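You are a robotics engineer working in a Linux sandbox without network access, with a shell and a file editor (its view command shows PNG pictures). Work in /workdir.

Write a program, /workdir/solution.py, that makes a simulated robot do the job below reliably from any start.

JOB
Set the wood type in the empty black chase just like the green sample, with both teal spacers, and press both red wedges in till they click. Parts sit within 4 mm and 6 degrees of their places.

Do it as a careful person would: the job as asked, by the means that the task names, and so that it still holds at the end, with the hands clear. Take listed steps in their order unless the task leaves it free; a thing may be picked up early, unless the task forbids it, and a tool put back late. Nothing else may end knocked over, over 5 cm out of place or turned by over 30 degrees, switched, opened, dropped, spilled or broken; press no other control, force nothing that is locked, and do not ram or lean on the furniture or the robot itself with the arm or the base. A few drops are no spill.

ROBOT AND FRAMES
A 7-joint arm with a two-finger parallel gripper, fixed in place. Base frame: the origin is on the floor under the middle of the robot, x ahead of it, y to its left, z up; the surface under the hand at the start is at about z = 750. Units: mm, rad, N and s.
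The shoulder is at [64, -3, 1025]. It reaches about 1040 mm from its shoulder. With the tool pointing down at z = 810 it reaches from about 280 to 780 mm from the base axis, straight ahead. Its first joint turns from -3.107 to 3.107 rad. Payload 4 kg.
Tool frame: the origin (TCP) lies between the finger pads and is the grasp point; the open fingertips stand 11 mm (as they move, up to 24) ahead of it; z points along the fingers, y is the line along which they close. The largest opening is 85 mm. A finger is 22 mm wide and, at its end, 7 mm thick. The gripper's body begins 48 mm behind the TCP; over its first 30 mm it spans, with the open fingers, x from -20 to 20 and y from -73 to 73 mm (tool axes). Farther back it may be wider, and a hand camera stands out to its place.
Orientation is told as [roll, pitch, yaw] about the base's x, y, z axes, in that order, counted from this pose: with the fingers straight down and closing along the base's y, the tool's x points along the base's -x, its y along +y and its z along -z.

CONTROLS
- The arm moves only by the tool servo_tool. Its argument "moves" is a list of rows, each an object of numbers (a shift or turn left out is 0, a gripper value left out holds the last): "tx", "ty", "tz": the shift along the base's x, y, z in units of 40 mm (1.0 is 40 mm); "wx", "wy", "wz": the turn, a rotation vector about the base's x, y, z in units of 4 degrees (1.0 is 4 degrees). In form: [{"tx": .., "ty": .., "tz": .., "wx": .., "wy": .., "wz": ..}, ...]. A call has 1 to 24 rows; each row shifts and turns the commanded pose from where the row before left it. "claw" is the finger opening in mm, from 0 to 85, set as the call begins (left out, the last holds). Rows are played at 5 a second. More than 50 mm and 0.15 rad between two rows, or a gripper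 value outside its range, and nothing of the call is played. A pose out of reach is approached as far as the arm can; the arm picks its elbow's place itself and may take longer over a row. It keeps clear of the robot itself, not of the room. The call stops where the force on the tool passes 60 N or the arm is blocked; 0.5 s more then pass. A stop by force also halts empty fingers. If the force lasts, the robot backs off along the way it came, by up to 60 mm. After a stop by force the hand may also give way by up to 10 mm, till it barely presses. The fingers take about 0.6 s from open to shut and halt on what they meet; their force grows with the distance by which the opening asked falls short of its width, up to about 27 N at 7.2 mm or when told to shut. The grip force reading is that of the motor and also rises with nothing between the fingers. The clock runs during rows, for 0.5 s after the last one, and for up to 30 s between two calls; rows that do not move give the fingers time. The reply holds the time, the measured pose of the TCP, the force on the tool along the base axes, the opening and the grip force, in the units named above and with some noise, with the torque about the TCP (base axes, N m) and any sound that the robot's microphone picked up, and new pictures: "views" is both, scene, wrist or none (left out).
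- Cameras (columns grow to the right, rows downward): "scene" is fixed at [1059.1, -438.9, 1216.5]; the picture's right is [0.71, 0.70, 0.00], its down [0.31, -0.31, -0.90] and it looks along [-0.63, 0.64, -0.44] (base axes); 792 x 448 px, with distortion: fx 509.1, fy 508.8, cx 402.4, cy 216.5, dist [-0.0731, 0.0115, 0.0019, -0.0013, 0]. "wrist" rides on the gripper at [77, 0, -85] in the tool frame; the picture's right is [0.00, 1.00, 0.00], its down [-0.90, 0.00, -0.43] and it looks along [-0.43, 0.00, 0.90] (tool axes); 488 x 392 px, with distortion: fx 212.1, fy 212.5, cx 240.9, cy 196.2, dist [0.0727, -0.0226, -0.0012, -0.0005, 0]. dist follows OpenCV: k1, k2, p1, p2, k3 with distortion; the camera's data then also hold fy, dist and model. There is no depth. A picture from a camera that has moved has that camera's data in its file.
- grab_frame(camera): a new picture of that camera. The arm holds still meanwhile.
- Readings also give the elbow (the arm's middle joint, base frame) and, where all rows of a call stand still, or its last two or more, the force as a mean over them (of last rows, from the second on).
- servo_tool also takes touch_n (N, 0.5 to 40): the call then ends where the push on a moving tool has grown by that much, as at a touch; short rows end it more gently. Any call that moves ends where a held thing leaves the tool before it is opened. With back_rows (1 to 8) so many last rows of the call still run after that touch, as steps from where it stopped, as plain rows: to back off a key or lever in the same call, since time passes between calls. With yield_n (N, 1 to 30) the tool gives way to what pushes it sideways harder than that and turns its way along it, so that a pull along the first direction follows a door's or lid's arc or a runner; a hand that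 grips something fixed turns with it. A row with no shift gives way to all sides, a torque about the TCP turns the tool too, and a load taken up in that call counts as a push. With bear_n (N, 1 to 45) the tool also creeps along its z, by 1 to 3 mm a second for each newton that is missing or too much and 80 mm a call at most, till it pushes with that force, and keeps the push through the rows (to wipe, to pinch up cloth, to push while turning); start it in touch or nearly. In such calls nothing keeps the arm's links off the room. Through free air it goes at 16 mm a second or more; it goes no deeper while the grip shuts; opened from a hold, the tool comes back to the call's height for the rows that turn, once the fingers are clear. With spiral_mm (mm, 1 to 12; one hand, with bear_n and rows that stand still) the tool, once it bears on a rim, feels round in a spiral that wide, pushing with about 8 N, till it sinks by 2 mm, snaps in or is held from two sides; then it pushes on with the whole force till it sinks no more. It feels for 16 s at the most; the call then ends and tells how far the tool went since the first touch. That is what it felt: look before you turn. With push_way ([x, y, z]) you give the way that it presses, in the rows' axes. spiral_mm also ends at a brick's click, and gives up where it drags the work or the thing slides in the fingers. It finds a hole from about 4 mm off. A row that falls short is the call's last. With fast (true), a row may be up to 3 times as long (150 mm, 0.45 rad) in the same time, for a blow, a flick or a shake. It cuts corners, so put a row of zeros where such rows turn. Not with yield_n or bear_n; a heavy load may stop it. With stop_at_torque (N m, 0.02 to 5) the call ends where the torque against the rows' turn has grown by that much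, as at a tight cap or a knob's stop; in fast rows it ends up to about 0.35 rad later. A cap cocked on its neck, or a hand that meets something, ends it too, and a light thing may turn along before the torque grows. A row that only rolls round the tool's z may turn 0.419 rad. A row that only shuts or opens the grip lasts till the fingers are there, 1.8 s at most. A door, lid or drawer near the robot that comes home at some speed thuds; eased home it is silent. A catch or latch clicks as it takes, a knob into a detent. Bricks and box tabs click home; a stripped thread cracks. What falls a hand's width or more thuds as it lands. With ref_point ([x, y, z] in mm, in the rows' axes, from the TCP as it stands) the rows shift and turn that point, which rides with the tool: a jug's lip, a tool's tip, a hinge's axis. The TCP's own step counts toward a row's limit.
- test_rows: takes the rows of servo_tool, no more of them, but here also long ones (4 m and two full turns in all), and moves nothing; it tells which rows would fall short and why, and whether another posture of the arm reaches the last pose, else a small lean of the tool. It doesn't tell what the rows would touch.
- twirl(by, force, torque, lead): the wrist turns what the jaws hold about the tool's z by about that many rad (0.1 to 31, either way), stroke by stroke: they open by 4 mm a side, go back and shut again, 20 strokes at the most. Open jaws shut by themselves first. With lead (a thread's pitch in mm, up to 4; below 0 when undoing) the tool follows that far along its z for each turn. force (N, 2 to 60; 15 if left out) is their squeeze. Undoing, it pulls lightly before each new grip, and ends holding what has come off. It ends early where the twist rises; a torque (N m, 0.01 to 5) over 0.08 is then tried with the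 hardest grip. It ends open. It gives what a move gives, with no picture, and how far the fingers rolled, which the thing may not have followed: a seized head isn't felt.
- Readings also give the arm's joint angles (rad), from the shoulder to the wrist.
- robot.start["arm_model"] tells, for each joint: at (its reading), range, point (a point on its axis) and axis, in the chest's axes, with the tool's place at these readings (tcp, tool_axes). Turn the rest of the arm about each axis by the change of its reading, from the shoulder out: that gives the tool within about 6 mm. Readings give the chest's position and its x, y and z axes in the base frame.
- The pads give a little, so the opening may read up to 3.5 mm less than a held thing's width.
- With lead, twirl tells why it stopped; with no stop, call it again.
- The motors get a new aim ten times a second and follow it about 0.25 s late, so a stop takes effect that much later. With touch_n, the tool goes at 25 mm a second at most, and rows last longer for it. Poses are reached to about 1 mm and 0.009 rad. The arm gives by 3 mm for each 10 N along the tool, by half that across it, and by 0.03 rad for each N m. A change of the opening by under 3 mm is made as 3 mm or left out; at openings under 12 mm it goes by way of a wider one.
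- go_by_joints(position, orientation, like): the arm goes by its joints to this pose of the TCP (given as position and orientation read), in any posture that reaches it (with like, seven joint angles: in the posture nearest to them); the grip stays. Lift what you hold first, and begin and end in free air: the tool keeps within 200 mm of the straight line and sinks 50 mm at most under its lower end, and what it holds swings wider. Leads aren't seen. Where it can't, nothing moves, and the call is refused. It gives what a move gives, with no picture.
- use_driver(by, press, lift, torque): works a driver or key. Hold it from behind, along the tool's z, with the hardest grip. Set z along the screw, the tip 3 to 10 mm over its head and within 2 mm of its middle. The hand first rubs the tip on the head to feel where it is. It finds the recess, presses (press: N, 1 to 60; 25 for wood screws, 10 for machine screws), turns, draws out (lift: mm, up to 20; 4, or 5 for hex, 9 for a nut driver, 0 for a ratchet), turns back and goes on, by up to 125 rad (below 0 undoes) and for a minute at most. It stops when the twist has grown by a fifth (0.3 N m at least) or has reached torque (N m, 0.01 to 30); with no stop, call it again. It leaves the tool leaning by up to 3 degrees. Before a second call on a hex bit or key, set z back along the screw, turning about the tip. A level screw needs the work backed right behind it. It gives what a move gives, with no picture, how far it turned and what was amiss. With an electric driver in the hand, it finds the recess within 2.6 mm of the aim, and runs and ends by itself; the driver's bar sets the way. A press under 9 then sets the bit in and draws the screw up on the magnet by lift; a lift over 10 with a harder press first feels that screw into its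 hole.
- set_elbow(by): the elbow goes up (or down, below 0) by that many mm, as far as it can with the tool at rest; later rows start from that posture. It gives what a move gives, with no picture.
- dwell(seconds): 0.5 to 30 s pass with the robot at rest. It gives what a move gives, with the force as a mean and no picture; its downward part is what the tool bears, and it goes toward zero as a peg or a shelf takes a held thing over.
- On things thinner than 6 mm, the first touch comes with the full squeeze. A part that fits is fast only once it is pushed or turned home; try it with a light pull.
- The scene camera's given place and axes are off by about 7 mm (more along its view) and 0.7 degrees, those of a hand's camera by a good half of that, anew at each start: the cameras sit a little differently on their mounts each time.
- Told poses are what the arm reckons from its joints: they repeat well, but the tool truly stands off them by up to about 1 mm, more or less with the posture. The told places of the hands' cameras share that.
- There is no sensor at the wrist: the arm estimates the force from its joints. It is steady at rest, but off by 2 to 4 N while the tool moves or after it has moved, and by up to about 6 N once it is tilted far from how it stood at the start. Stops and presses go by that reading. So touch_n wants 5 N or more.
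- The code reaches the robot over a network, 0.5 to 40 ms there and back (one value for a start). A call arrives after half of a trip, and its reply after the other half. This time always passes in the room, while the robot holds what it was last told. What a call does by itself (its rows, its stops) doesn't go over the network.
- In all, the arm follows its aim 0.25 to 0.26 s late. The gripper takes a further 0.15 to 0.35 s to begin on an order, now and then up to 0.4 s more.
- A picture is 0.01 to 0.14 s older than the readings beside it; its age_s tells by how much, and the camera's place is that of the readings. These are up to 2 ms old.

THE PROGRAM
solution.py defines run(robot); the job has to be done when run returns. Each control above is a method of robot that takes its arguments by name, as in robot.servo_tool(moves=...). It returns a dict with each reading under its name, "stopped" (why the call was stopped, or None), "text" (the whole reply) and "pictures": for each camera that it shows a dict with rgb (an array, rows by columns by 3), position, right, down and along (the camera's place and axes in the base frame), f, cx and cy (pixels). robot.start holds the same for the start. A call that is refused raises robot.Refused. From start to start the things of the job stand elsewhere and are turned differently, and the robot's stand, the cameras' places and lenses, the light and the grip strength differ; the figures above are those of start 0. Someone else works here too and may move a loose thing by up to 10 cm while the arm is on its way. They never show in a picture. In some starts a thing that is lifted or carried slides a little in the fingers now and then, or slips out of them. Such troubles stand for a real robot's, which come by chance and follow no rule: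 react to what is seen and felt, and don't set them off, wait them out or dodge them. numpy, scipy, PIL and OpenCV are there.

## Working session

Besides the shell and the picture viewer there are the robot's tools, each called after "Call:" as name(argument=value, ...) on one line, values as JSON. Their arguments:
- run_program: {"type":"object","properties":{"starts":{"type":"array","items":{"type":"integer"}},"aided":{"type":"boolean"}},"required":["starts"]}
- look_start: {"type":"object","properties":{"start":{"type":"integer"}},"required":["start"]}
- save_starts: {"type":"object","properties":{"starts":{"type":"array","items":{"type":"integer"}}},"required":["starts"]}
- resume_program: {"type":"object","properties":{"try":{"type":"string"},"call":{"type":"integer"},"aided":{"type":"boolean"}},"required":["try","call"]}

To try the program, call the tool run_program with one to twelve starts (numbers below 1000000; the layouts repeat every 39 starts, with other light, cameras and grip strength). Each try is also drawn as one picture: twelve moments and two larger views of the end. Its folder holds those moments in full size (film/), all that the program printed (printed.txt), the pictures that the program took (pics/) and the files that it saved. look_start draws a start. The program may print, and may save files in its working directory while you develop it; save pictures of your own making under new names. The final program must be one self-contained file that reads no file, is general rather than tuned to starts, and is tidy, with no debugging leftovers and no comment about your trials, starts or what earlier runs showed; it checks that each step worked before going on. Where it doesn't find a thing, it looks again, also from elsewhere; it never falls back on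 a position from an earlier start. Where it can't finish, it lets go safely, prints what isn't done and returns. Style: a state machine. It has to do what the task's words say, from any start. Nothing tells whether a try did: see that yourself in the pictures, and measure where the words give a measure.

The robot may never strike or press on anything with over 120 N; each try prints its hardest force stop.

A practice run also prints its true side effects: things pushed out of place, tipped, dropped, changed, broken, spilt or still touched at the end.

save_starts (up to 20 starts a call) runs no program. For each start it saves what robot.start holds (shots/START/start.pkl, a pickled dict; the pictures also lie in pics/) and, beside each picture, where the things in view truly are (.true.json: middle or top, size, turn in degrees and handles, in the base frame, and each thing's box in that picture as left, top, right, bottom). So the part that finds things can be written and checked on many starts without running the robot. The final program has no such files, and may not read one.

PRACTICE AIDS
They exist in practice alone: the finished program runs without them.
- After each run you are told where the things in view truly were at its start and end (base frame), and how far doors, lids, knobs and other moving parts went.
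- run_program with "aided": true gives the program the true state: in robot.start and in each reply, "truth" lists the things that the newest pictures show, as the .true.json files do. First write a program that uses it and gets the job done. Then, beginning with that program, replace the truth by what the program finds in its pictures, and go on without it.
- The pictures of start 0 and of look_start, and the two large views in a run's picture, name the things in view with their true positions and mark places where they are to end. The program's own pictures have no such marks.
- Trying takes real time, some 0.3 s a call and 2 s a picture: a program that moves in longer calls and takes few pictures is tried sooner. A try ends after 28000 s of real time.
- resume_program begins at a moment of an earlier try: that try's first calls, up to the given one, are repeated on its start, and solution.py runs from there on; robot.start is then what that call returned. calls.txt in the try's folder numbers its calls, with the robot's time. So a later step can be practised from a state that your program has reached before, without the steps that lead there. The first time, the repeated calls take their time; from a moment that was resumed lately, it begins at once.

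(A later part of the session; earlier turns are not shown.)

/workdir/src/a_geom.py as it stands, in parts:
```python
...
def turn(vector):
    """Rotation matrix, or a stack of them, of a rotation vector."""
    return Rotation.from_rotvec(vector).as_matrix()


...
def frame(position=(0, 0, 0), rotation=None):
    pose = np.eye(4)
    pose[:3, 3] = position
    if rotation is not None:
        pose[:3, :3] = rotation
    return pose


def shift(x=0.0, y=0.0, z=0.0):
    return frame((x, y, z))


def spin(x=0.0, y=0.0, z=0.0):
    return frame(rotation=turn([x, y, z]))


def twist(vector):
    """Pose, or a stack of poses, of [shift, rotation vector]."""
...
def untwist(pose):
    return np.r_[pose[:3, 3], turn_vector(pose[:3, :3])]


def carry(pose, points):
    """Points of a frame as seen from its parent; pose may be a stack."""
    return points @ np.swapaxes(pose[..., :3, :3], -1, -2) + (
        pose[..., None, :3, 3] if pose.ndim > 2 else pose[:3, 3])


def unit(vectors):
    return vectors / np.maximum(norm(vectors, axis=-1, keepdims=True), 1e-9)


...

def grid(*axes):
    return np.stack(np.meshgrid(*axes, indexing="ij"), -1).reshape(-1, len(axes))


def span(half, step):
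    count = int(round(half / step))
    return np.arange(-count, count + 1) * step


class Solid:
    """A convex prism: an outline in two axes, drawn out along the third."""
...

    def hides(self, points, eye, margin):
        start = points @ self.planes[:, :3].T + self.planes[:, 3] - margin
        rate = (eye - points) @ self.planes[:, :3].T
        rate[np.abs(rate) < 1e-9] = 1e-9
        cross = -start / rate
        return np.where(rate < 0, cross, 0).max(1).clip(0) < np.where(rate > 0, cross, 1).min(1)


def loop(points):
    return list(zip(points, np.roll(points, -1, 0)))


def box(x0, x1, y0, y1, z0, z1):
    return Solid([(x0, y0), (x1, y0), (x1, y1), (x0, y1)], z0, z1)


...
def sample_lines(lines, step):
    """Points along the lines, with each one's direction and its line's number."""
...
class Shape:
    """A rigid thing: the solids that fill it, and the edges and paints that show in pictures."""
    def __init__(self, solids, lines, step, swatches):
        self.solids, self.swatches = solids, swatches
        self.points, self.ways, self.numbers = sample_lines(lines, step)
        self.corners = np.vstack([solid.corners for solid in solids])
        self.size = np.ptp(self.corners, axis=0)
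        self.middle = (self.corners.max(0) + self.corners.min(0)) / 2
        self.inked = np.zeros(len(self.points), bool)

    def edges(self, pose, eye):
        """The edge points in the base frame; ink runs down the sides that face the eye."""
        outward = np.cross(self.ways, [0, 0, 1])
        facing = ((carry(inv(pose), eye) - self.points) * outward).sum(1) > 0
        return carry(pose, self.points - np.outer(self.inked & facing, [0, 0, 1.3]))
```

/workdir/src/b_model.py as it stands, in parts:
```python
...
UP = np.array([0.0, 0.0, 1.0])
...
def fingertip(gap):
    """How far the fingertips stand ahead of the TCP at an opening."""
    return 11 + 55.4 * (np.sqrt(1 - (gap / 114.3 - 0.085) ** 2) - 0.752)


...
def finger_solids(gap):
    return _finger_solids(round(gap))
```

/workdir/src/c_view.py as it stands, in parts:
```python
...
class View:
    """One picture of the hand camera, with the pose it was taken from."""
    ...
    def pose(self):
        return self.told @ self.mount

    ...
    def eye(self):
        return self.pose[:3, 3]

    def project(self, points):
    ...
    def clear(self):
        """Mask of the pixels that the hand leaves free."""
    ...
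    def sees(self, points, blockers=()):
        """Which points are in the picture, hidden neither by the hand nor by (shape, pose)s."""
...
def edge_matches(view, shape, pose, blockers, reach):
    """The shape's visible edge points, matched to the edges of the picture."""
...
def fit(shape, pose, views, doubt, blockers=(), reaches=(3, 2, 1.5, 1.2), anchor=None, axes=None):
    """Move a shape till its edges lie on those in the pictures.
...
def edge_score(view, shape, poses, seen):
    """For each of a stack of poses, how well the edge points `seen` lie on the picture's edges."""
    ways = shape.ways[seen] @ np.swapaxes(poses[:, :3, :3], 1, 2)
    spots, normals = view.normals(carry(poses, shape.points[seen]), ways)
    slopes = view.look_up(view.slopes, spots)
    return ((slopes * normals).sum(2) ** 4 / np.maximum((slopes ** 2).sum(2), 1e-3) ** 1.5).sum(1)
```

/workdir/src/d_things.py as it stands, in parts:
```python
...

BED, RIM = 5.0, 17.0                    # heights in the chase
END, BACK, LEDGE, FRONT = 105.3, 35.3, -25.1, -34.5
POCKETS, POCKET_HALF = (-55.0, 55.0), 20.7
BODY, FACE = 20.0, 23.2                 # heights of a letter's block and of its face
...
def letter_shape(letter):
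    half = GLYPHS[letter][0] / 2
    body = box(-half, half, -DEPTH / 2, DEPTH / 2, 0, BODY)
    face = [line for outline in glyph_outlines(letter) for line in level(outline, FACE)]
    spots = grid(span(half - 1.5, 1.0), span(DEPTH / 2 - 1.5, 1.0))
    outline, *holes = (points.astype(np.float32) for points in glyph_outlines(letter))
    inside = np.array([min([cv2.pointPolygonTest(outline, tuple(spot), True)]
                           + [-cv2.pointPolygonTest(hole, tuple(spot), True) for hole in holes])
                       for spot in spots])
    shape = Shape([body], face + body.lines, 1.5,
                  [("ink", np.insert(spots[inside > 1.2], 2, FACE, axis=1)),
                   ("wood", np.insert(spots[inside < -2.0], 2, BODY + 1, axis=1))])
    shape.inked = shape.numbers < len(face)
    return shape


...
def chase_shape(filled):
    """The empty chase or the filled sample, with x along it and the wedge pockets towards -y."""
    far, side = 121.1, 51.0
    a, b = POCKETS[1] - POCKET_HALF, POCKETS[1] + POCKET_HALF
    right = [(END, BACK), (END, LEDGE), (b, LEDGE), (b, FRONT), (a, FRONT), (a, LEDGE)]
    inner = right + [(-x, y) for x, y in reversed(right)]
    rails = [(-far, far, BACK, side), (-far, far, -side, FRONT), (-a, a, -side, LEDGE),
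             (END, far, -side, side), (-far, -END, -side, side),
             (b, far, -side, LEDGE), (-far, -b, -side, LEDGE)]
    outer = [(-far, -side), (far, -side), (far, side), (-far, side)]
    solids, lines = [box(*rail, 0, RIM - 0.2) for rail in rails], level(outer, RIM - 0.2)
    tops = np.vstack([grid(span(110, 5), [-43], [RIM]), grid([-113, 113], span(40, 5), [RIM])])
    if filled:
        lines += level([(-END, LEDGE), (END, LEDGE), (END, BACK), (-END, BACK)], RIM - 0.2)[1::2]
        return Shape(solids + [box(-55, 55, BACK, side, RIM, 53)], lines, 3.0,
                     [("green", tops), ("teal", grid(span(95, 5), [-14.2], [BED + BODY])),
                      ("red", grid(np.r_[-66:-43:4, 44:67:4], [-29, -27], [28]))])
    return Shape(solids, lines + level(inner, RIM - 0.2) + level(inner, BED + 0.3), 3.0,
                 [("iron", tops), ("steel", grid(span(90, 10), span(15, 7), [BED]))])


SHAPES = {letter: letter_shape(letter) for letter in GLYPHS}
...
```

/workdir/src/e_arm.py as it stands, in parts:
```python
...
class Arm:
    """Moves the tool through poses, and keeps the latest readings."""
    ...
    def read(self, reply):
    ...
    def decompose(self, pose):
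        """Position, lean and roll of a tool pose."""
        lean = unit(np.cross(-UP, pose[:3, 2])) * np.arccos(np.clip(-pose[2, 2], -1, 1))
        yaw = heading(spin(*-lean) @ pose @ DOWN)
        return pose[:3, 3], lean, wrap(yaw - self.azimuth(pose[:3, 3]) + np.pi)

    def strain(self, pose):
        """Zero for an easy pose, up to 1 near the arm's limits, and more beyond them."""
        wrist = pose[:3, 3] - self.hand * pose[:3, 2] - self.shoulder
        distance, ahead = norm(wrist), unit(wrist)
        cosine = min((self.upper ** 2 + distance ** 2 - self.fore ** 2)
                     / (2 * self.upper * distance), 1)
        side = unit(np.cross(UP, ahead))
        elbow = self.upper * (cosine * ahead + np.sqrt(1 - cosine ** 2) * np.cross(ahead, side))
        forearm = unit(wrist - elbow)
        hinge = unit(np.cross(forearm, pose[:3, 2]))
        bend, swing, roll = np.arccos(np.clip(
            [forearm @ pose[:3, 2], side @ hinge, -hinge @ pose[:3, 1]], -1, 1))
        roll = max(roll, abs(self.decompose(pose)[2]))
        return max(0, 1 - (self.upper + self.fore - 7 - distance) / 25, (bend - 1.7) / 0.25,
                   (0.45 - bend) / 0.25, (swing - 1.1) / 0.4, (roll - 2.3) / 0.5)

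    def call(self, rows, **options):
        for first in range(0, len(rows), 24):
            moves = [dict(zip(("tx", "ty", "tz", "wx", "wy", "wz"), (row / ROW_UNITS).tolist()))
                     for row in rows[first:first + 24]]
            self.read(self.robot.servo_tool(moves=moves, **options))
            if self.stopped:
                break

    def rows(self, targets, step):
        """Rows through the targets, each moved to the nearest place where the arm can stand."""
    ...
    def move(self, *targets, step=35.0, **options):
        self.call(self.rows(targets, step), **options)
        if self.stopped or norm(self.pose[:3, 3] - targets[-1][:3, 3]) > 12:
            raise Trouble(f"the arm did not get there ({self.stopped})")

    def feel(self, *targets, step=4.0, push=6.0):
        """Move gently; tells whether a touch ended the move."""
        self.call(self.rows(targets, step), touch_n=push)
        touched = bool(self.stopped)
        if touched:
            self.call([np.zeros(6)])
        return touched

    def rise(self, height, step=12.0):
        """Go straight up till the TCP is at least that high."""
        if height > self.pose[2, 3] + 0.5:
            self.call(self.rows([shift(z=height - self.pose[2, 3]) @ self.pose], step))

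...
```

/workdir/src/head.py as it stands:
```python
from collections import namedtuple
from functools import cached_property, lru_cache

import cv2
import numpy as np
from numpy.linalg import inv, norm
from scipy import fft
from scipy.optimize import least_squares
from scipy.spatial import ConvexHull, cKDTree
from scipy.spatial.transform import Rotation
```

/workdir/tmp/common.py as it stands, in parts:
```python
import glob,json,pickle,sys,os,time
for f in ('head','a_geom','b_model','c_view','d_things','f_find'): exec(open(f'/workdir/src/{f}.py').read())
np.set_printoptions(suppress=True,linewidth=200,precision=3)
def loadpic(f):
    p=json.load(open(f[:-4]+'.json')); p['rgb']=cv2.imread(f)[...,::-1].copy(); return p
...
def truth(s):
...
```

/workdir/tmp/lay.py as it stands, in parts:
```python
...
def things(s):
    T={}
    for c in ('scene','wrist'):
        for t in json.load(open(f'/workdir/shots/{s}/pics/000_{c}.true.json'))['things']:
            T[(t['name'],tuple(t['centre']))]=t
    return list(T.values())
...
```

```bash
cd /workdir && python - <<'EOF'
exec(open('/workdir/tmp/common.py').read())
import collections
z=collections.defaultdict(set); sz=collections.defaultdict(set)
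for s in range(39):
    for t in lay.things(s):
        z[t['name']].add((t['foot_top_z'][0],t['tilt'])); sz[t['name']].add(tuple(t['size']))
for n in z: print(n,sorted(z[n])[:6],sorted(sz[n])[:3])
EOF
cat runs/006_start0/printed.txt | head -30; ls runs/006_start0/pics; head -c 1500 runs/006_start0/calls.txt
```

```text
black chase [(750.0, 0)] [(242.0, 102.0, 17.0)]
letter d block [(750.0, 0), (750.0, 4), (750.0, 5)] [(28.0, 42.0, 23.0)]
letter g block [(750.0, 0), (750.0, 4), (750.0, 5), (750.0, 6)] [(29.0, 42.0, 23.0)]
letter s block [(750.0, 0), (750.0, 4)] [(24.0, 42.0, 23.0)]
letter a block [(750.0, 0), (750.0, 4), (750.0, 6)] [(32.0, 42.0, 23.0)]
letter n block [(750.0, 0), (750.0, 5), (750.0, 8)] [(30.0, 42.0, 23.0)]
letter e block [(750.0, 0), (750.0, 5)] [(21.0, 42.0, 23.0)]
letter r block [(750.0, 0), (750.0, 5)] [(26.0, 42.0, 23.0)]
spacing block [(750.0, 0)] [(18.0, 42.0, 20.0)]
spacing stick [(750.0, 0)] [(209.0, 14.0, 20.0)]
red wedge [(750.0, 90)] [(40.0, 12.0, 23.0)]
wooden paste brush [(753.0, 0)] [(200.0, 30.0, 10.0)]
bone folder [(753.0, 0)] [(149.0, 22.0, 6.0)]
paste dish [(753.0, 0)] [(90.0, 88.0, 17.0)]
rubber stamp [(750.0, 0)] [(62.0, 32.0, 78.0)]
blue glued book block [(774.0, 0)] [(148.0, 105.0, 24.0)]
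rust glued book block [(750.0, 0)] [(148.0, 105.0, 24.0)]
index card [(750.0, 0)] [(127.0, 76.0, 0.0)]
red flat brush [(753.0, 0)] [(200.0, 24.0, 10.0)]
green sample chase [(750.0, 0)] [(242.0, 102.0, 53.0)]
cream cover board [(753.0, 0)] [(154.0, 111.0, 2.0)]
green paint dish [(753.0, 0)] [(90.0, 88.0, 17.0)]
[ 5.97034191e-01  5.08446367e-01  0.00000000e+00  1.68349988e+00
  7.19813526e-05  9.49723921e-01 -5.58701819e-02]
gbj 7.5 [440.0, 260.3, 899.5] [0.002, -0.003, -2.599] q [0.606, 0.511, 0.009, 1.681, -0.003, 0.953, -0.051] F [-0.6, 0.7, 0.4] gap 85.2 0.0 None fk [-0.4  0.3 -0.1]
time: 7.5
position: [440.0, 260.3, 899.5]
orientation: [0.002, -0.003, -2.599]
contact_force: [-0.6, 0.7, 0.4]
torque: [-0.25, -0.06, 0.22]
finger_gap: 85.2
grasp_force: 0.0
joint angles: [0.606, 0.511, 0.009, 1.681, -0.003, 0.953, -0.051]
elbow: [232.0, 113.1, 1392.1]
chest position: [0.1, -0.1, 1024.9]
chest axes: [[1.0, 0.0, 0.0], [0.0, 1.0, 0.0], [0.0, 0.0, 1.0]]
zero 8.2 [440.1, 260.4, 899.7] [0.002, -0.003, -2.599] q [0.606, 0.511, 0.009, 1.681, -0.003, 0.953, -0.051] F [-0.6, 0.8, 0.5] gap 85.2 0.2 None fk [-0.5  0.2 -0.3]
zero 8.9 [440.2, 260.4, 899.7] [0.002, -0.003, -2.599] q [0.606, 0.511, 0.009, 1.681, -0.003, 0.953, -0.051] F [-0.6, 0.8, 0.6] gap 85.2 0.0 None fk [-0.6  0.2 -0.3]
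zero 9.6 [440.1, 260.4, 899.7] [0.002, -0.003, -2.599] q [0.606, 0.511, 0.009, 1.681, -0.003, 0.953, -0.051] F [-0.7, 0.8, 0.4] gap 85.2 0.1 None fk [-0.5  0.2 -0.3]
dwell 12.2 [440.1, 260.4, 899.7] [0.002, -0.003, -2.599] q [0.606, 0.511, 0.009, 1.681, -0.003, 0.953, -0.051] F [-0.7, 0.6, 0.5] gap 85.2 0.0 None fk [-0.5  0.2 -0.3]
x.3 12.9 [440.1, 260.4, 899.7] [0.002, -0.003, -2.599] q [0.606, 0.511, 0.009, 1.681, -0.003, 0.953, -0.051] F [-0.7, 0.8, 0.4] gap 85.2 0.1 None fk [-0.5  0.2 -0.3]
x.3 13.6 [440.1, 260.3, 899.7] [0.002, -0.003, -2.599] q [0.606, 0.511, 0.009, 1.681, -0.003, 0.953, -0.051] F [-0.6, 0.8, 0.5] gap 85.2 0.0 None fk [-0.5  0.3 -0.3]
x.3 14.3 [440.8, 259.4, 899.6] [0.002, -0.003, -2.599] q [0.602, 0.511, 0.009, 1.679, -0.003, 0.955, -0.049] F [-0.8, 0.8, 0.5] gap 85.2 0.1 None fk [ 0.1 -0.1  0.3]
x.3 15.1 [440.7, 259.4, 899.5] [0.002, -0.003, -2.599] q [0.604, 0.511, 0.009, 1.679, -0.003, 0.953, -0.049] F [-0.8, 0.7, 0.4] gap 85.2 0.0 None fk [0.2 1.  0.4]
x-.3 15.8 [440.7, 259.4, 899.6] [0.002, -0.003, -2.599] q [0.604, 0.511, 0.009, 1.679, -0.003, 0.953, -0.049] F [-0.8, 0.6, 0.5] gap 85.2 0.1 None fk [0.2 1.  0.3]
x-.3 16.5 [440.7, 259.5, 899.6] [0.002, -0.003, -2.599] q [0.604, 0.511, 0.009, 1.679, -0.003, 0.953, -0.049] F [-0.9, 0.7, 0.3] gap 85.2 0.0 None fk [0.2 0.9 0.3]
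x-.3 17.3 [440.7, 259.5, 899.6] [0.002, -0.003, -2.599] q [0.604, 0.511, 0.009, 1.679, -0.003, 0.953, -0.049] F [-0.8, 0.9, 0.4] gap 85.2 0.1 None fk [0.2 0.9 0.3]
x-.3 18.0 [440.0, 260.4, 899.6] [0.002, -0.003, -2.599] q [0.606, 0.511, 0.009, 1.681, -0.003, 0.953, -0.052] F [-0.6, 0.9, 0.4] gap 85.2 0.0 None fk [-0.4  0.2 -0.2]
x+80 18.9 [520.6, 260.5, 900.1] [0.0, -0.007, -2.597] q [0.52, 0.649, 0.014, 1.419, -0.009, 1.079, 0.038] F [-1.0, 0.9, 0.1] gap 85.2 0.1 None fk [ 0.1 -0.3  0.5]
zero 19.7 [520.3, 260.2, 899.7] [0.002, -0.003, -2.599] q [0.522, 0.648, 0.014, 1.426, -0.007, 1.072, 0.037] F [-1.5, 0.5, 0.4] gap 85.2 0.1 None fk [-0.7 -0.  -0.5]
zero 20.4 [520.3, 260.2, 899.8] [0.002, -0.002, -2.599] q [0.522, 0.648, 0.014, 1.426, -0.007, 1.072, 0.037] F [-1.4, 0.6, 0.4] gap 85.2 0.0 None fk [-0.7 -0.  -0.6]
x-80 21.7 [440.0, 259.8, 899.9] [0.002, -0.003, -2.599] q [0.599, 0.51, 0.002, 1.681, 0.0, 0.953, -0.054] F [-0.2, 1.9, 0.9] gap 85.2 0.1 None fk [0.  0.2 0. ]
000_scene.json
000_scene.png
000_wrist.json
000_wrist.png
040_wrist.json
040_wrist.png
051_wrist.json
051_wrist.png
062_wrist.json
062_wrist.png
073_wrist.json
073_wrist.png
084_wrist.json
084_wrist.png
087_wrist.json
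087_wrist.png
090_wrist.json
090_wrist.png
092_wrist.json
092_wrist.png
094_wrist.json
094_wrist.png
095_scene.json
095_scene.png
1 7.5 s go_by_joints
2 8.2 s servo_tool
3 8.9 s servo_tool
4 9.6 s servo_tool
5 12.2 s dwell
6 12.9 s servo_tool
7 13.6 s servo_tool
8 14.3 s servo_tool
9 15.1 s servo_tool
10 15.8 s servo_tool
11 16.5 s servo_tool
12 17.3 s servo_tool
13 18.0 s servo_tool
14 18.9 s servo_tool
15 19.7 s servo_tool
16 20.4 s servo_tool
17 21.7 s servo_tool
18 22.4 s servo_tool
19 23.2 s servo_tool
20 26.5 s servo_tool
21 28.0 s servo_tool
22 29.6 s servo_tool
23 32.9 s servo_tool
24 32.9 s test_rows
25 34.0 s servo_tool
26 35.2 s servo_tool
27 39.1 s servo_tool
28 40.3 s servo_tool
29 41.4 s servo_tool
30 42.5 s servo_tool
31 43.7 s servo_tool
32 44.8 s servo_tool
33 44.8 s grab_frame
34 46.1 s servo_tool
35 47.2 s servo_tool
36 50.3 s servo_tool
37 51.4 s servo_tool
38 52.6 s servo_tool
39 53.7 s servo_tool
40 54.8 s servo_tool
41 56.0 s servo_tool
42 56.0 s grab_frame
43 57.2 s servo_tool
44 58.4 s servo_tool
45 61.3 s servo_tool
46 62.5 s servo_tool
47 63.6 s servo_tool
48 64.7 s servo_tool
49 65.9 s servo_tool
50 67.0 s servo_tool
51 67.0 s grab_frame
52 68.3 s servo_tool
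53 69.4 s servo_tool
54 72.0 s servo_tool
55 73.2 s servo_tool
56 74.3 s servo_tool
57 75.4 s servo_tool
58 76.6 s servo_tool
59 77.7 s servo_tool
60 77.7 s grab_frame
61 79.0 s servo_tool
62 80.1 s servo_tool
63 82.7 s servo_tool
64 83.8 s servo_tool
65 84.9 s servo_tool
66 86.1 s servo_tool
67 87.2 s servo_tool
68 88.3 s servo_tool
69 88.3 s grab_frame
70 89.4 s servo_tool
71 90.8 s servo_tool
72 90.8 s grab_frame
73 92
```

```bash
cd /workdir && python - <<'EOF'
p='/workdir/src/a_geom.py'; s=open(p).read()
i=s.index('    def hides('); j=s.index('def loop(')
s=s[:i]+'''    def crossing(self, points, ways, margin):
        """After how many ways from each point its line enters and leaves the widened solid."""
        start = points @ self.planes[:, :3].T + self.planes[:, 3] - margin
        rate = ways @ self.planes[:, :3].T
        rate[np.abs(rate) < 1e-9] = 1e-9
        cross = -start / rate
        return np.where(rate < 0, cross, -np.inf).max(-1), np.where(rate > 0, cross, np.inf).min(-1)

    def hides(self, points, eye, margin):
        enter, leave = self.crossing(points, eye - points, margin)
        return np.maximum(enter, 0) < np.minimum(leave, 1)


'''+s[j:]
s=s.replace('''        self.solids, self.swatches = solids, swatches
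''','''        self.solids, self.bulk, self.swatches = solids, solids, swatches
''')
s=s.replace('''    def edges(self, pose, eye):''','''    def outline(self, pose):
        return carry(pose, np.vstack([solid.corners for solid in self.bulk]))

    def edges(self, pose, eye):''')
s=s.replace('''def grid(*axes):''','''def nearest_axis(vector):
    """The signed coordinate axis that lies nearest to a vector."""
    return np.sign(vector) * (np.arange(3) == np.abs(vector).argmax())


def turn_onto(a, b):
    """The shortest turn, as a vector, that takes one unit vector onto another."""
    return unit(np.cross(a, b)) * np.arccos(np.clip(a @ b, -1, 1))


def grid(*axes):''')
open(p,'w').write(s)
p='/workdir/src/d_things.py'; s=open(p).read()
s=s.replace('''    shape.inked = shape.numbers < len(face)
''','''    shape.inked = shape.numbers < len(face)
    shape.bulk = [body, box(1.5 - half, half - 1.5, -18.5, 18.5, BODY, FACE)]
''')
s=s.replace('''        return Shape(solids + [box(-55, 55, BACK, side, RIM, 53)], lines, 3.0,
                     [("green", tops), ("teal", grid(span(95, 5), [-14.2], [BED + BODY])),
                      ("red", grid(np.r_[-66:-43:4, 44:67:4], [-29, -27], [28]))])
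''','''        shape = Shape(solids + [box(-55, 55, BACK, side, RIM, 53)], lines, 3.0,
                      [("green", tops), ("teal", grid(span(95, 5), [-14.2], [BED + BODY])),
                       ("red", grid(np.r_[-66:-43:4, 44:67:4], [-29, -27], [28]))])
        shape.bulk = [box(-far, far, -side, side, 0, 32), box(-60, 60, 20, side + 15, 0, 58)]
        return shape
''')
open(p,'w').write(s)
p='/workdir/src/b_model.py'; s=open(p).read()
s+='''

HAND_BULK = [box(-20, 20, -44, 44, -105, -48), box(-57, -20, -17, 17, -121, -83),
             Solid([(53, -103), (91, -85), (101, -108), (63, -126)], -22, 22, axis=1),
             box(-48, 83, -48, 48, -200, -140)]


@lru_cache(maxsize=None)
def hand_points(gap):
    """Points on the hand, and how high above the table each has to stay."""
    fingers, bulk = (np.vstack([np.vstack([sample_lines(solid.lines, step)[0], solid.corners])
                                for solid in solids])
                     for solids, step in ((finger_solids(gap)[1:], 3.5), (HAND_BULK, 8.0)))
    points = np.vstack([fingers, bulk])
    return points, np.interp(fingertip(gap) - points[:, 2], [12, 60], [1.0, 22.0])
'''
open(p,'w').write(s)
p='/workdir/src/f_find.py'; s=open(p).read()
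s+='''

def search(shape, pose, views, doubt, blockers=(), axes=None, tries=3000):
    """Like fit, for a pose that may be off by all of its doubt."""
    axes = frame(carry(pose, shape.middle)) if axes is None else axes
    seen = [np.flatnonzero(view.sees(carry(pose, shape.points), [(shape, pose), *blockers]))
            for view in views]
    seen = [chosen[::len(chosen) // 100 + 1] for chosen in seen]
    dice = np.random.default_rng(0)
    steps = np.vstack([np.zeros(6), dice.uniform(-1, 1, (tries, 6)) * doubt])
    for scale in (0.2, 0.08, 0.0):
        poses = axes @ twist(steps) @ inv(axes) @ pose
        scores = np.concatenate([
            sum(edge_score(view, shape, some, chosen) for view, chosen in zip(views, seen))
            for some in np.array_split(poses, len(poses) // 2000 + 1)])
        best = np.argsort(-scores)[:12]
        steps = np.vstack([steps[best], np.repeat(steps[best], 60, axis=0)
                           + dice.normal(size=(720, 6)) * doubt * scale])
    fits = [fit(shape, start, views, doubt, blockers, anchor=pose, axes=axes)
            for start in (pose, poses[best[0]], poses[best[5]])]
    return max(fits, key=lambda found: found.support)


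def calibrate(shape, pose, views, mount):
    """Correct the camera's mount from views of a level thing, and return the thing's pose."""
    matches = []
    for view in views:
        found = search(shape, pose, [view], [12, 12, 9, 0.015, 0.015, 0.06], tries=8000)
        if found.support > 0.5:
            points, normals, offset, weight = edge_matches(view, shape, found.pose, (), 1.2)
            matches.append((view, carry(inv(found.pose), points), normals, np.sqrt(weight),
                            view.project(points) + normals * offset[:, None]))
    if len(matches) < max(4, len(views) - 2):
        return None

    def misses(x):
        mount[:] = twist(x[:6])
        moved = pose @ shift(*x[6:9]) @ spin(z=x[9])
        return np.concatenate([x[:6] / [10, 10, 10, 0.02, 0.02, 0.02]] + [
            ((view.project(carry(moved, points)) - spots) * normals).sum(1) * weight
            for view, points, normals, weight, spots in matches])

    x = least_squares(misses, np.zeros(10), x_scale=[1, 1, 1, .01, .01, .01, 1, 1, 1, .01]).x
    x = least_squares(misses, x, x_scale="jac", loss="cauchy", f_scale=0.7).x
    if np.median(np.abs(misses(x))) > 1.0:
        mount[:] = np.eye(4)
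        return None
    return pose @ shift(*x[6:9]) @ spin(z=x[9])
'''
open(p,'w').write(s)
EOF
cat > tmp/caltest.py <<'EOF'
exec(open('/workdir/tmp/common.py').read())
fs=sorted(glob.glob('/workdir/runs/008_start0/pics/*wrist.png'))[1:]
mount=np.eye(4)
V=[View(loadpic(f),85,mount) for f in fs[:16]]
T=shift(569,215,750)@spin(z=np.radians(-64))
for sel in (range(16),range(0,16,2),range(1,16,3)):
    mount[:]=np.eye(4); t0=time.time()
    P=calibrate(SHAPES['chase'],T,[V[i] for i in sel],mount)
    print(untwist(mount),untwist(P),time.time()-t0)
EOF
python tmp/caltest.py
```

```text
[ 4.576  2.032 -7.144  0.005  0.003 -0.001] [565.522 220.426 752.954   0.      0.     -1.13 ] 5.391836404800415
[  4.531  16.221 -36.91    0.005   0.004   0.   ] [565.506 220.392 785.821   0.      0.     -1.131] 2.414508581161499
[  4.22  -36.053  72.848   0.006   0.005  -0.002] [565.615 220.737 664.201   0.      0.     -1.128] 1.4722950458526611
```

```bash
cd /workdir && python - <<'EOF'
p='/workdir/src/f_find.py'; s=open(p).read()
s=s.replace('''        moved = pose @ shift(*x[6:9]) @ spin(z=x[9])
        return np.concatenate([x[:6] / [10, 10, 10, 0.02, 0.02, 0.02]] + [
''','''        moved = pose @ shift(*x[6:8]) @ spin(z=x[8])
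        return np.concatenate([
''')
s=s.replace('''    x = least_squares(misses, np.zeros(10), x_scale=[1, 1, 1, .01, .01, .01, 1, 1, 1, .01]).x
''','''    x = least_squares(misses, np.zeros(9), x_scale="jac").x
''')
s=s.replace("return pose @ shift(*x[6:9]) @ spin(z=x[9])","return pose @ shift(*x[6:8]) @ spin(z=x[8])")
s=s.replace('views of a level thing, and return the thing\'s pose','views of a thing on the table, and return its pose')
open(p,'w').write(s)
p='/workdir/src/d_things.py'; s=open(p).read()
s=s.replace('''BED, RIM = 5.0, 17.0 ''','''TABLE = 750.0
BED, RIM = 5.0, 17.0 ''')
s+='''


def resting(shape, up):
    """Pose of a shape that lies on the plane z = 0, over the origin, with this axis of its own up."""
    pose = frame(rotation=turn(turn_onto(up, UP) if up[2] > -0.5 else [np.pi, 0, 0]))
    pose = pose @ frame(-shape.middle)
    return shift(z=-shape.outline(pose)[:, 2].min()) @ pose


def up_axis(pose):
    return nearest_axis(pose[2, :3])


def tilt(pose):
    return np.arccos(min(np.abs(pose[2, :3]).max(), 1))


def levelled(shape, pose, floor):
    """The nearest pose in which the shape lies flat on the floor."""
    middle = frame(carry(pose, shape.middle))
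    pose = middle @ spin(*turn_onto(pose[:3, :3] @ up_axis(pose), UP)) @ inv(middle) @ pose
    return shift(z=floor - shape.outline(pose)[:, 2].min()) @ pose


class Thing:
    """A thing on the table, and what is known of it."""

    def __init__(self, kind):
        self.kind, self.shape = kind, SHAPES[kind]
        self.pose = None        # where it was last seen
        self.goal = None        # where it is to end, in the chase's frame
        self.seat = None        # where it sits in the chase, once it is set
        self.tries = 0

    @property
    def middle(self):
        return carry(self.pose, self.shape.middle)

    @property
    def body(self):
        return self.shape, self.pose

    def alike(self, pose):
        """The poses that cannot be told from this one."""
        both_ways = self.kind in ("N", "block", "stick", "wedge")
        return [pose, pose @ spin(z=np.pi)] if both_ways else [pose]

    def covers(self, point, margin):
        return (np.abs(carry(inv(self.pose), point) - self.shape.middle)
                < self.shape.size / 2 + margin).all()
'''
open(p,'w').write(s)
p='/workdir/src/e_arm.py'; s=open(p).read()
s=s.replace('''        return max(0, 1 - (self.upper + self.fore - 7 - distance) / 25, (bend - 1.7) / 0.25,
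                   (0.45 - bend) / 0.25, (swing - 1.1) / 0.4, (roll - 2.3) / 0.5)
''','''        return max(0, 1 - (self.upper + self.fore - 7 - distance) / 25, (300 - distance) / 40,
                   (bend - 1.7) / 0.25, (0.45 - bend) / 0.25, (swing - 1.1) / 0.4,
                   (roll - 2.3) / 0.5)

    def raised(self, pose, height):
        """The pose at this height of the TCP or above, drawn in where that is beyond reach."""
        pose = shift(z=max(0, height - pose[2, 3])) @ pose
        wrist = pose[:3, 3] - self.hand * pose[:3, 2] - self.shoulder
        spare = np.sqrt((self.upper + self.fore - 6) ** 2 - wrist[2] ** 2) - norm(wrist[:2])
        return shift(*unit(wrist[:2]) * min(spare, 0)) @ pose
''')
s=s.replace('''        lean = unit(np.cross(-UP, pose[:3, 2])) * np.arccos(np.clip(-pose[2, 2], -1, 1))
''','''        lean = turn_onto(-UP, pose[:3, 2])
''')
s=s.replace('''    def feel(self''','''    def travel(self, target, height, **options):
        """Go up to a height of the TCP, across, and down to the target."""
        stops = [self.raised(pose, height) for pose in (self.pose, target) if pose[2, 3] < height - 2]
        self.move(*stops, target, **options)

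    def feel(self''')
s=s.replace('''            self.call(self.rows([shift(z=height - self.pose[2, 3]) @ self.pose], step))''','''            self.call(self.rows([self.raised(self.pose, height)], step))''')
open(p,'w').write(s)
EOF
cat > src/g_plan.py <<'EOF'
# ---------------------------------------------------------------- planning

HOVER = 36.0                # a held part's foot stays this high above the table on its way
GRIP_DEPTHS = {"stick": 5.5, "wedge": 8.0}
DROPS = {"stick": 10.6, "wedge": 9.0}

# hold: the tool's pose in the part's frame; pick: the same before the jaws square the part up.
Grasp = namedtuple("Grasp", "cost hold pick width")
Plan = namedtuple("Plan", "cost grasp opening target final")


def grip_frames(shape, up):
    """Yield the jaws' axis, their width and a tool frame at the middle of the part's foot."""
    for axis in np.flatnonzero((up == 0) & (shape.size < 60)):
        for closing in (np.eye(3)[axis], -np.eye(3)[axis]):
            foot = shape.middle - up * shape.size / 2
            yield axis, shape.size[axis], frame(foot, np.array([np.cross(up, closing), closing, -up]).T)


def plain_grasps(part, sways):
    """Grasps from above, leaning about the jaws' axis and, by the sways, across it."""
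    up = up_axis(part.pose)
    height = np.abs(up) @ part.shape.size
    lowest = height - min(GRIP_DEPTHS.get(part.kind, 8.5), height - 3)
    for axis, width, foot in grip_frames(part.shape, up):
        length = np.abs(foot[:3, 0]) @ part.shape.size
        offsets = (10, 0, -10, 30, -30) if length > 100 else (0, 2.2, -2.2, 4, -4, 6.5, -6.5)
        for lean, offset, sway in product(span(0.45, 0.09), offsets, sways):
            tips = foot @ shift(offset, 0, -lowest - 11 * abs(np.sin(lean))) @ spin(y=lean)
            centred = offsets[0] + 8 * np.sin(lean)
            cost = 3 * abs(lean) + 8 * abs(sway) + 0.5 * abs(offset - centred) / length ** 0.7
            back = shift(z=-fingertip(width))
            yield axis, Grasp(cost, tips @ back, tips @ spin(x=sway) @ back, width)


def flip_grasps(part):
    """Yield grasps that lean half way to another face, with the axis that is up after the flip."""
    up = up_axis(part.pose)
    for _, width, foot in grip_frames(part.shape, up):
        length, height = np.abs(foot[:3, [0, 2]].T) @ part.shape.size
        for side, lean in product((1, -1), (0.87, 0.785, 0.7)):
            next_up = side * foot[:3, 0]
            if next_up[2] > 0.5 or up[2] < -0.5:
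                along = max(2 + 11 * np.cos(lean) - length / 2, length / 2 - 16)
                high = max(2 + 11 * np.sin(lean), height - 14)
                hold = (foot @ shift(side * along, 0, -high) @ spin(y=-side * lean)
                        @ shift(z=-fingertip(width)))
                yield next_up, Grasp(0.0, hold, hold, width)


class Planner:
    """Chooses grasps and resting places that the arm can reach and the hand has room for."""

    def __init__(self, arm, things):
        self.arm, self.things = arm, things
        self.corners = np.zeros((0, 2))
        self.spots = []

    def extend(self, part):
        """The area that the job's things have covered is known to hold nothing tall."""
        self.corners = np.vstack([self.corners, part.shape.outline(part.pose)[:, :2]])
        self.fence = ConvexHull(self.corners).equations

    def outside(self, points):
        return (points[..., :2] @ self.fence[:, :2].T + self.fence[:, 2]).max(-1)

    def others(self, part):
        return [thing for thing in self.things if thing is not part and thing.pose is not None]

    def headroom(self, tool, gaps, part, margin):
        """How far the hand could sink before it nears the table or a thing other than the part."""
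        points, heights = map(np.concatenate, zip(*(hand_points(round(gap)) for gap in gaps)))
        points = carry(tool, points)
        heights = np.maximum(heights, (self.outside(points) - 25).clip(0, 85))
        room = (points[:, 2] - TABLE - heights).min()
        points = points[points[:, 2] < TABLE + 75]
        for thing in self.others(part):
            near = norm(points[:, :2] - thing.middle[:2], axis=1) < norm(thing.shape.size) / 2 + 15
            if near.any():
                local = carry(inv(thing.pose), points[near])
                for solid in thing.shape.bulk:
                    enter, leave = solid.crossing(local, thing.pose[2, :3], margin)
                    room = min(room, -leave[enter < leave].max(initial=-np.inf))
        return room

    def strain(self, tool):
        return max(self.arm.strain(tool), self.arm.strain(shift(z=HOVER) @ tool))

    def opening(self, part, grasp):
        """The widest opening with which the jaws get round the part, if any."""
        tool = part.pose @ grasp.pick
        for spare, margin in ((16, 2.5), (11, 2.0), (7, 1.5), (5, 1.0)):
            if self.headroom(tool, (grasp.width + spare, grasp.width), part, margin) >= 0:
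                return grasp.width + spare
        return None

    def drop(self, part, grasp, target):
        """How high above the target the part has to be let go for the hand to stay clear."""
        return max(0, -self.headroom(target @ grasp.hold, (grasp.width, grasp.width + 7), part, 1.0))

    def best(self, part, options, final, greatest_drop):
        """The cheapest workable plan among (cost, grasp, target)s."""
        best, openings, strains = None, {}, {}
        for cost, grasp, target in sorted(options, key=lambda option: option[0]):
            if best and best.cost < cost + 0.01:
                break
            if id(grasp) not in strains:
                strains[id(grasp)] = self.strain(part.pose @ grasp.pick)
            if strains[id(grasp)] > 1 or (strain := self.strain(target @ grasp.hold)) > 1:
                continue
            if id(grasp) not in openings:
                openings[id(grasp)] = self.opening(part, grasp)
            opening = openings[id(grasp)]
            if opening and (drop := self.drop(part, grasp, target)) <= greatest_drop:
                cost += (0.5 * (strain + strains[id(grasp)]) + 0.03 * (grasp.width + 16 - opening)
                         + 0.15 * max(0, drop - greatest_drop + 2))
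                if not best or cost < best.cost:
                    best = Plan(cost, grasp, opening, target, final)
        return best

    def direct(self, part, goal):
        """A plan that takes an upright part straight to its goal."""
        across = 0 if part.kind == "wedge" else 1
        options = [(grasp.cost, grasp, target) for axis, grasp in plain_grasps(part, [0])
                   for target in part.alike(goal) if axis == across]
        return self.best(part, options, True, DROPS.get(part.kind, 3.5))

    def places(self, part, up):
        """Yield (cost, pose) for free places where the part may lie with that axis up."""
        rest = resting(part.shape, up)
        taken = cKDTree(np.vstack([carry(thing.pose, thing.shape.points)[:, :2]
                                   for thing in self.others(part)]))
        room = np.minimum(taken.query(self.spots)[0], 20 - self.outside(self.spots))
        radius = norm(self.spots - self.arm.shoulder[:2], axis=1)
        cost = (np.abs(radius - 520) / 150 + norm(self.spots - part.middle[:2], axis=1) / 600
                - np.minimum(room, 110) / 30)
        for _ in range(4):
            spot, least = self.spots[cost.argmin()], cost.min()
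            cost[norm(self.spots - spot, axis=1) < 50] = np.inf
            for yaw in np.arange(24) * np.pi / 12:
                pose = shift(*spot, TABLE) @ spin(z=yaw) @ rest
                outline = carry(pose, part.shape.points)[:, :2]
                if taken.query(outline)[0].min() > 18 and self.outside(outline).max() < 5:
                    yield least, pose

    def flip(self, part):
        """A plan that turns a part onto another face."""
        return self.best(part, [(cost, grasp, target) for up, grasp in flip_grasps(part)
                                for cost, target in self.places(part, up)], False, 0.5)

    def restage(self, part, goal):
        """A plan that moves a part to a place from which the next step can be taken."""
        places, start = list(self.places(part, up_axis(part.pose))), part.pose
        grasps = [grasp for _, grasp in plain_grasps(part, span(0.24, 0.12))
                  if self.strain(part.pose @ grasp.pick) <= 1]
        for _ in range(12):
            plan = self.best(part, [(cost + grasp.cost, grasp, target) for grasp in grasps
                                    for cost, target in places], False, 0.5)
            if plan is None:
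                return None
            part.pose = plan.target
            onward = self.next_step(part, goal)
            part.pose = start
            if onward:
                return plan
            places = [place for place in places if place[1] is not plan.target]
        return plan

    def next_step(self, part, goal):
        return self.direct(part, goal) if up_axis(part.pose)[2] > 0.5 else self.flip(part)

    def plan(self, part, goal):
        return self.next_step(part, goal) or self.restage(part, goal)
EOF
sed -i 's/^from functools import cached_property, lru_cache/from functools import cached_property, lru_cache\nfrom itertools import product/' src/head.py
sed -i "s/'f_find')/'e_arm','f_find','g_plan')/" tmp/common.py
python tmp/caltest.py
cat > tmp/plantest.py <<'EOF'
exec(open('/workdir/tmp/common.py').read())
class R: pass
def mk(s):
    r=R(); r.start=pickle.load(open(f'/workdir/shots/{s}/start.pkl','rb')); return Arm(r)
order=list('SNEDRAG')+['block']
for s in map(int,sys.argv[1:]):
    arm=mk(s); T=truth(s); th=[]
    for n,P in T:
        t=Thing(n); t.pose=P; th.append(t)
    ch=[t for t in th if t.kind=='chase'][0]
    for t in lay.things(s):
        if 'sample' in t['name']:
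            u=Thing('sample'); u.pose=shift(*t['centre'][:2],750)@spin(z=np.radians(t['yaw'])); th.append(u)
    pl=Planner(arm,th)
    for t in th:
        if t.kind!='sample': pl.extend(t)
    g=grid(np.arange(0,900,15.),np.arange(-400,800,15.)); pl.spots=g[pl.outside(g)<-20]
    pl.spots=np.array([p for p in pl.spots if not ch.covers(np.r_[p,755],0)])
    x=-END; seq=[]
    for k in order:
        t=[t for t in th if t.kind==k]
        w=SHAPES[k].size[0]
        if t: t[0].goal=shift(x+w/2,14.3,BED); seq.append(t[0])
        x+=w+.12
    for t in th:
        if t.kind=='stick': t.goal=shift(0,-14.5,BED); seq.append(t)
    for t,x in zip([t for t in th if t.kind=='wedge'],POCKETS): t.goal=shift(x,-27.9,BED); seq.append(t)
    out=[];t0=time.time()
    for t in seq:
        o=t.kind[:2]+':'
        for it in range(4):
            p=pl.plan(t,ch.pose@t.goal)
            if p is None: o+='FAIL'; t.pose=ch.pose@t.goal; break
            ln=norm(arm.decompose(t.pose@p.grasp.pick)[1])
            o+=('' if p.final else 'F' if abs(p.target[2,:3]@t.pose[2,:3])<.5 else 'R')+('%d'%np.degrees(ln) if ln>.02 else '')+('o%d'%(p.opening-p.grasp.width) if p.opening-p.grasp.width<15 else '')+'.'
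            t.pose=p.target
            if p.final: break
        out.append(o)
    print(s,' '.join(out),'%.0fs'%(time.time()-t0),flush=True)
EOF
python tmp/plantest.py 0 1 2
```

```text
[ 4.586  0.758 -4.477  0.005  0.003 -0.001] [565.52  220.429 750.      0.      0.     -1.13 ] 4.450474977493286
[ 4.634  0.764 -4.525  0.005  0.004 -0.001] [565.488 220.449 750.      0.      0.     -1.13 ] 2.0949478149414062
[ 4.564  1.129 -4.594  0.007  0.004 -0.001] [565.531 220.465 750.      0.      0.     -1.129] 1.319378137588501
0 S:. N:. E:. D:. R:. A:. G:. bl:. st:. we:F40.. we:R10.F49.. 2s
1 S:. N:. E:. D:. R:. A:. G:. bl:5. st:. we:R10.F40.. we:R.F40.. 7s
2 S:. N:. E:. D:. R:. A:. G:. bl:R20.. st:. we:F40.. we:R.F44.. 5s
```

```bash
cd /workdir && export OMP_NUM_THREADS=1 OPENBLAS_NUM_THREADS=1; (python tmp/plantest.py $(seq 3 20) > tmp/p1.txt 2>&1 & python tmp/plantest.py $(seq 21 38) > tmp/p2.txt 2>&1; wait); cat tmp/p1.txt tmp/p2.txt
```

```text
3 S:. N:. E:. D:. R:. A:15. G:. bl:. st:. we:R.F40.. we:F40.. 3s
4 S:. N:. E:5. D:. R:. A:. G:. bl:. st:. we:R5.F40.. we:F40.. 5s
5 S:. N:. E:. D:. R:. A:. G:. bl:. st:. we:F49.. we:F40.. 1s
6 S:. N:. E:. D:. R:. A:. G:. bl:. st:. we:F40.. we:R.F40.. 3s
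7 S:. N:. E:R.. D:R.. R:. A:. G:. bl:. st:. we:R5.F40.. we:R.F49.. 7s
8 S:. N:. E:. D:. R:. A:. G:. bl:20. st:. we:F40.. we:F49.. 1s
9 S:. N:. E:. D:. R:. A:. G:. bl:. st:. we:R.F49.. we:R.F49.. 3s
10 S:. N:. E:. D:. R:. A:. G:. bl:5. st:. we:R.F44.. we:F49.. 3s
11 S:. N:. E:. D:. R:. A:. G:. bl:. st:. we:F40.. we:R.F40.. 3s
12 S:. N:. E:. D:. R:. A:. G:. bl:. st:. we:R.F40.5. we:F40.. 3s
13 S:. N:. E:. D:. R:. A:. G:. bl:. st:. we:R.F44.. we:R.F49.. 3s
14 S:. N:. E:. D:. R:. A:. G:. bl:. st:. we:F40.. we:F40.. 1s
15 S:. N:. E:. D:. R:. A:. G:. bl:10. st:. we:R15.F40.. we:R.F40.. 9s
16 S:. N:. E:. D:. R:5. A:10. G:15. bl:R25.20. st:. we:R25.F40.. we:R10.F40.. 6s
17 S:. N:. E:. D:. R:. A:. G:. bl:. st:. we:R10.F40.. we:R20.F40.. 8s
18 S:. N:. E:. D:. R:. A:. G:. bl:. st:. we:F40.. we:F40.. 1s
19 S:. N:. E:. D:. R:. A:. G:. bl:15. st:. we:R10.F40.. we:F49.. 2s
20 S:. N:. E:. D:. R:. A:. G:. bl:5. st:. we:R15.F40.. we:R.F44.. 3s
21 S:. N:. E:. D:. R:. A:. G:. bl:. st:. we:R.F44.. we:R.F44.. 4s
22 S:. N:o11. E:. D:. R:. A:. G:. bl:. st:. we:R.F40.. we:R5.F40.. 4s
23 S:. N:. E:. D:. R:. A:. G:. bl:. st:. we:F40.. we:F49.. 1s
24 S:. N:. E:. D:. R:. A:. G:. bl:R15.. st:. we:F40.. we:R.F40.. 3s
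25 S:. N:. E:. D:. R:. A:. G:. bl:5. st:. we:F49.. we:R.F40.. 2s
26 S:. N:. E:. D:. R:. A:. G:. bl:. st:. we:R.F44.. we:R.F44.. 8s
27 S:. N:. E:. D:. R:. A:. G:. bl:. st:. we:R.F44.. we:R5.F44.. 4s
28 S:. N:. E:. D:15. R:. A:. G:. bl:. st:. we:R.F40.. we:R.F40.. 3s
29 S:. N:. E:. D:. R:. A:. G:. bl:. st:. we:F40.. we:F40.. 1s
30 S:. N:. E:. D:. R:. A:. G:. bl:. st:. we:R5.F40.. we:F40.. 2s
31 S:. N:. E:. D:. R:. A:. G:. bl:. st:10. we:F40.. we:R10.F40.. 2s
32 S:o11. N:. E:. D:. R:. A:. G:. bl:. st:. we:R.F40.. we:R.F40.. 4s
33 S:. N:. E:. D:. R:. A:. G:. bl:. st:. we:R.F40.. we:R10.F40.. 3s
34 S:. N:. E:. D:5. R:. A:R5.. G:. bl:5. st:5. we:R.F40.. we:R15.F40.. 15s
35 S:. N:. E:. D:. R:. A:. G:. bl:. st:. we:F40.. we:R10.F40.. 2s
36 S:. N:. E:. D:. R:. A:. G:. bl:. st:. we:R.F40.. we:R.F40.. 5s
37 S:. N:. E:. D:. R:. A:. G:. bl:. st:. we:F40.. we:R.F40.. 3s
38 S:. N:. E:. D:. R:. A:. G:. bl:20. st:. we:F49.. we:R15.F40.. 2s
```

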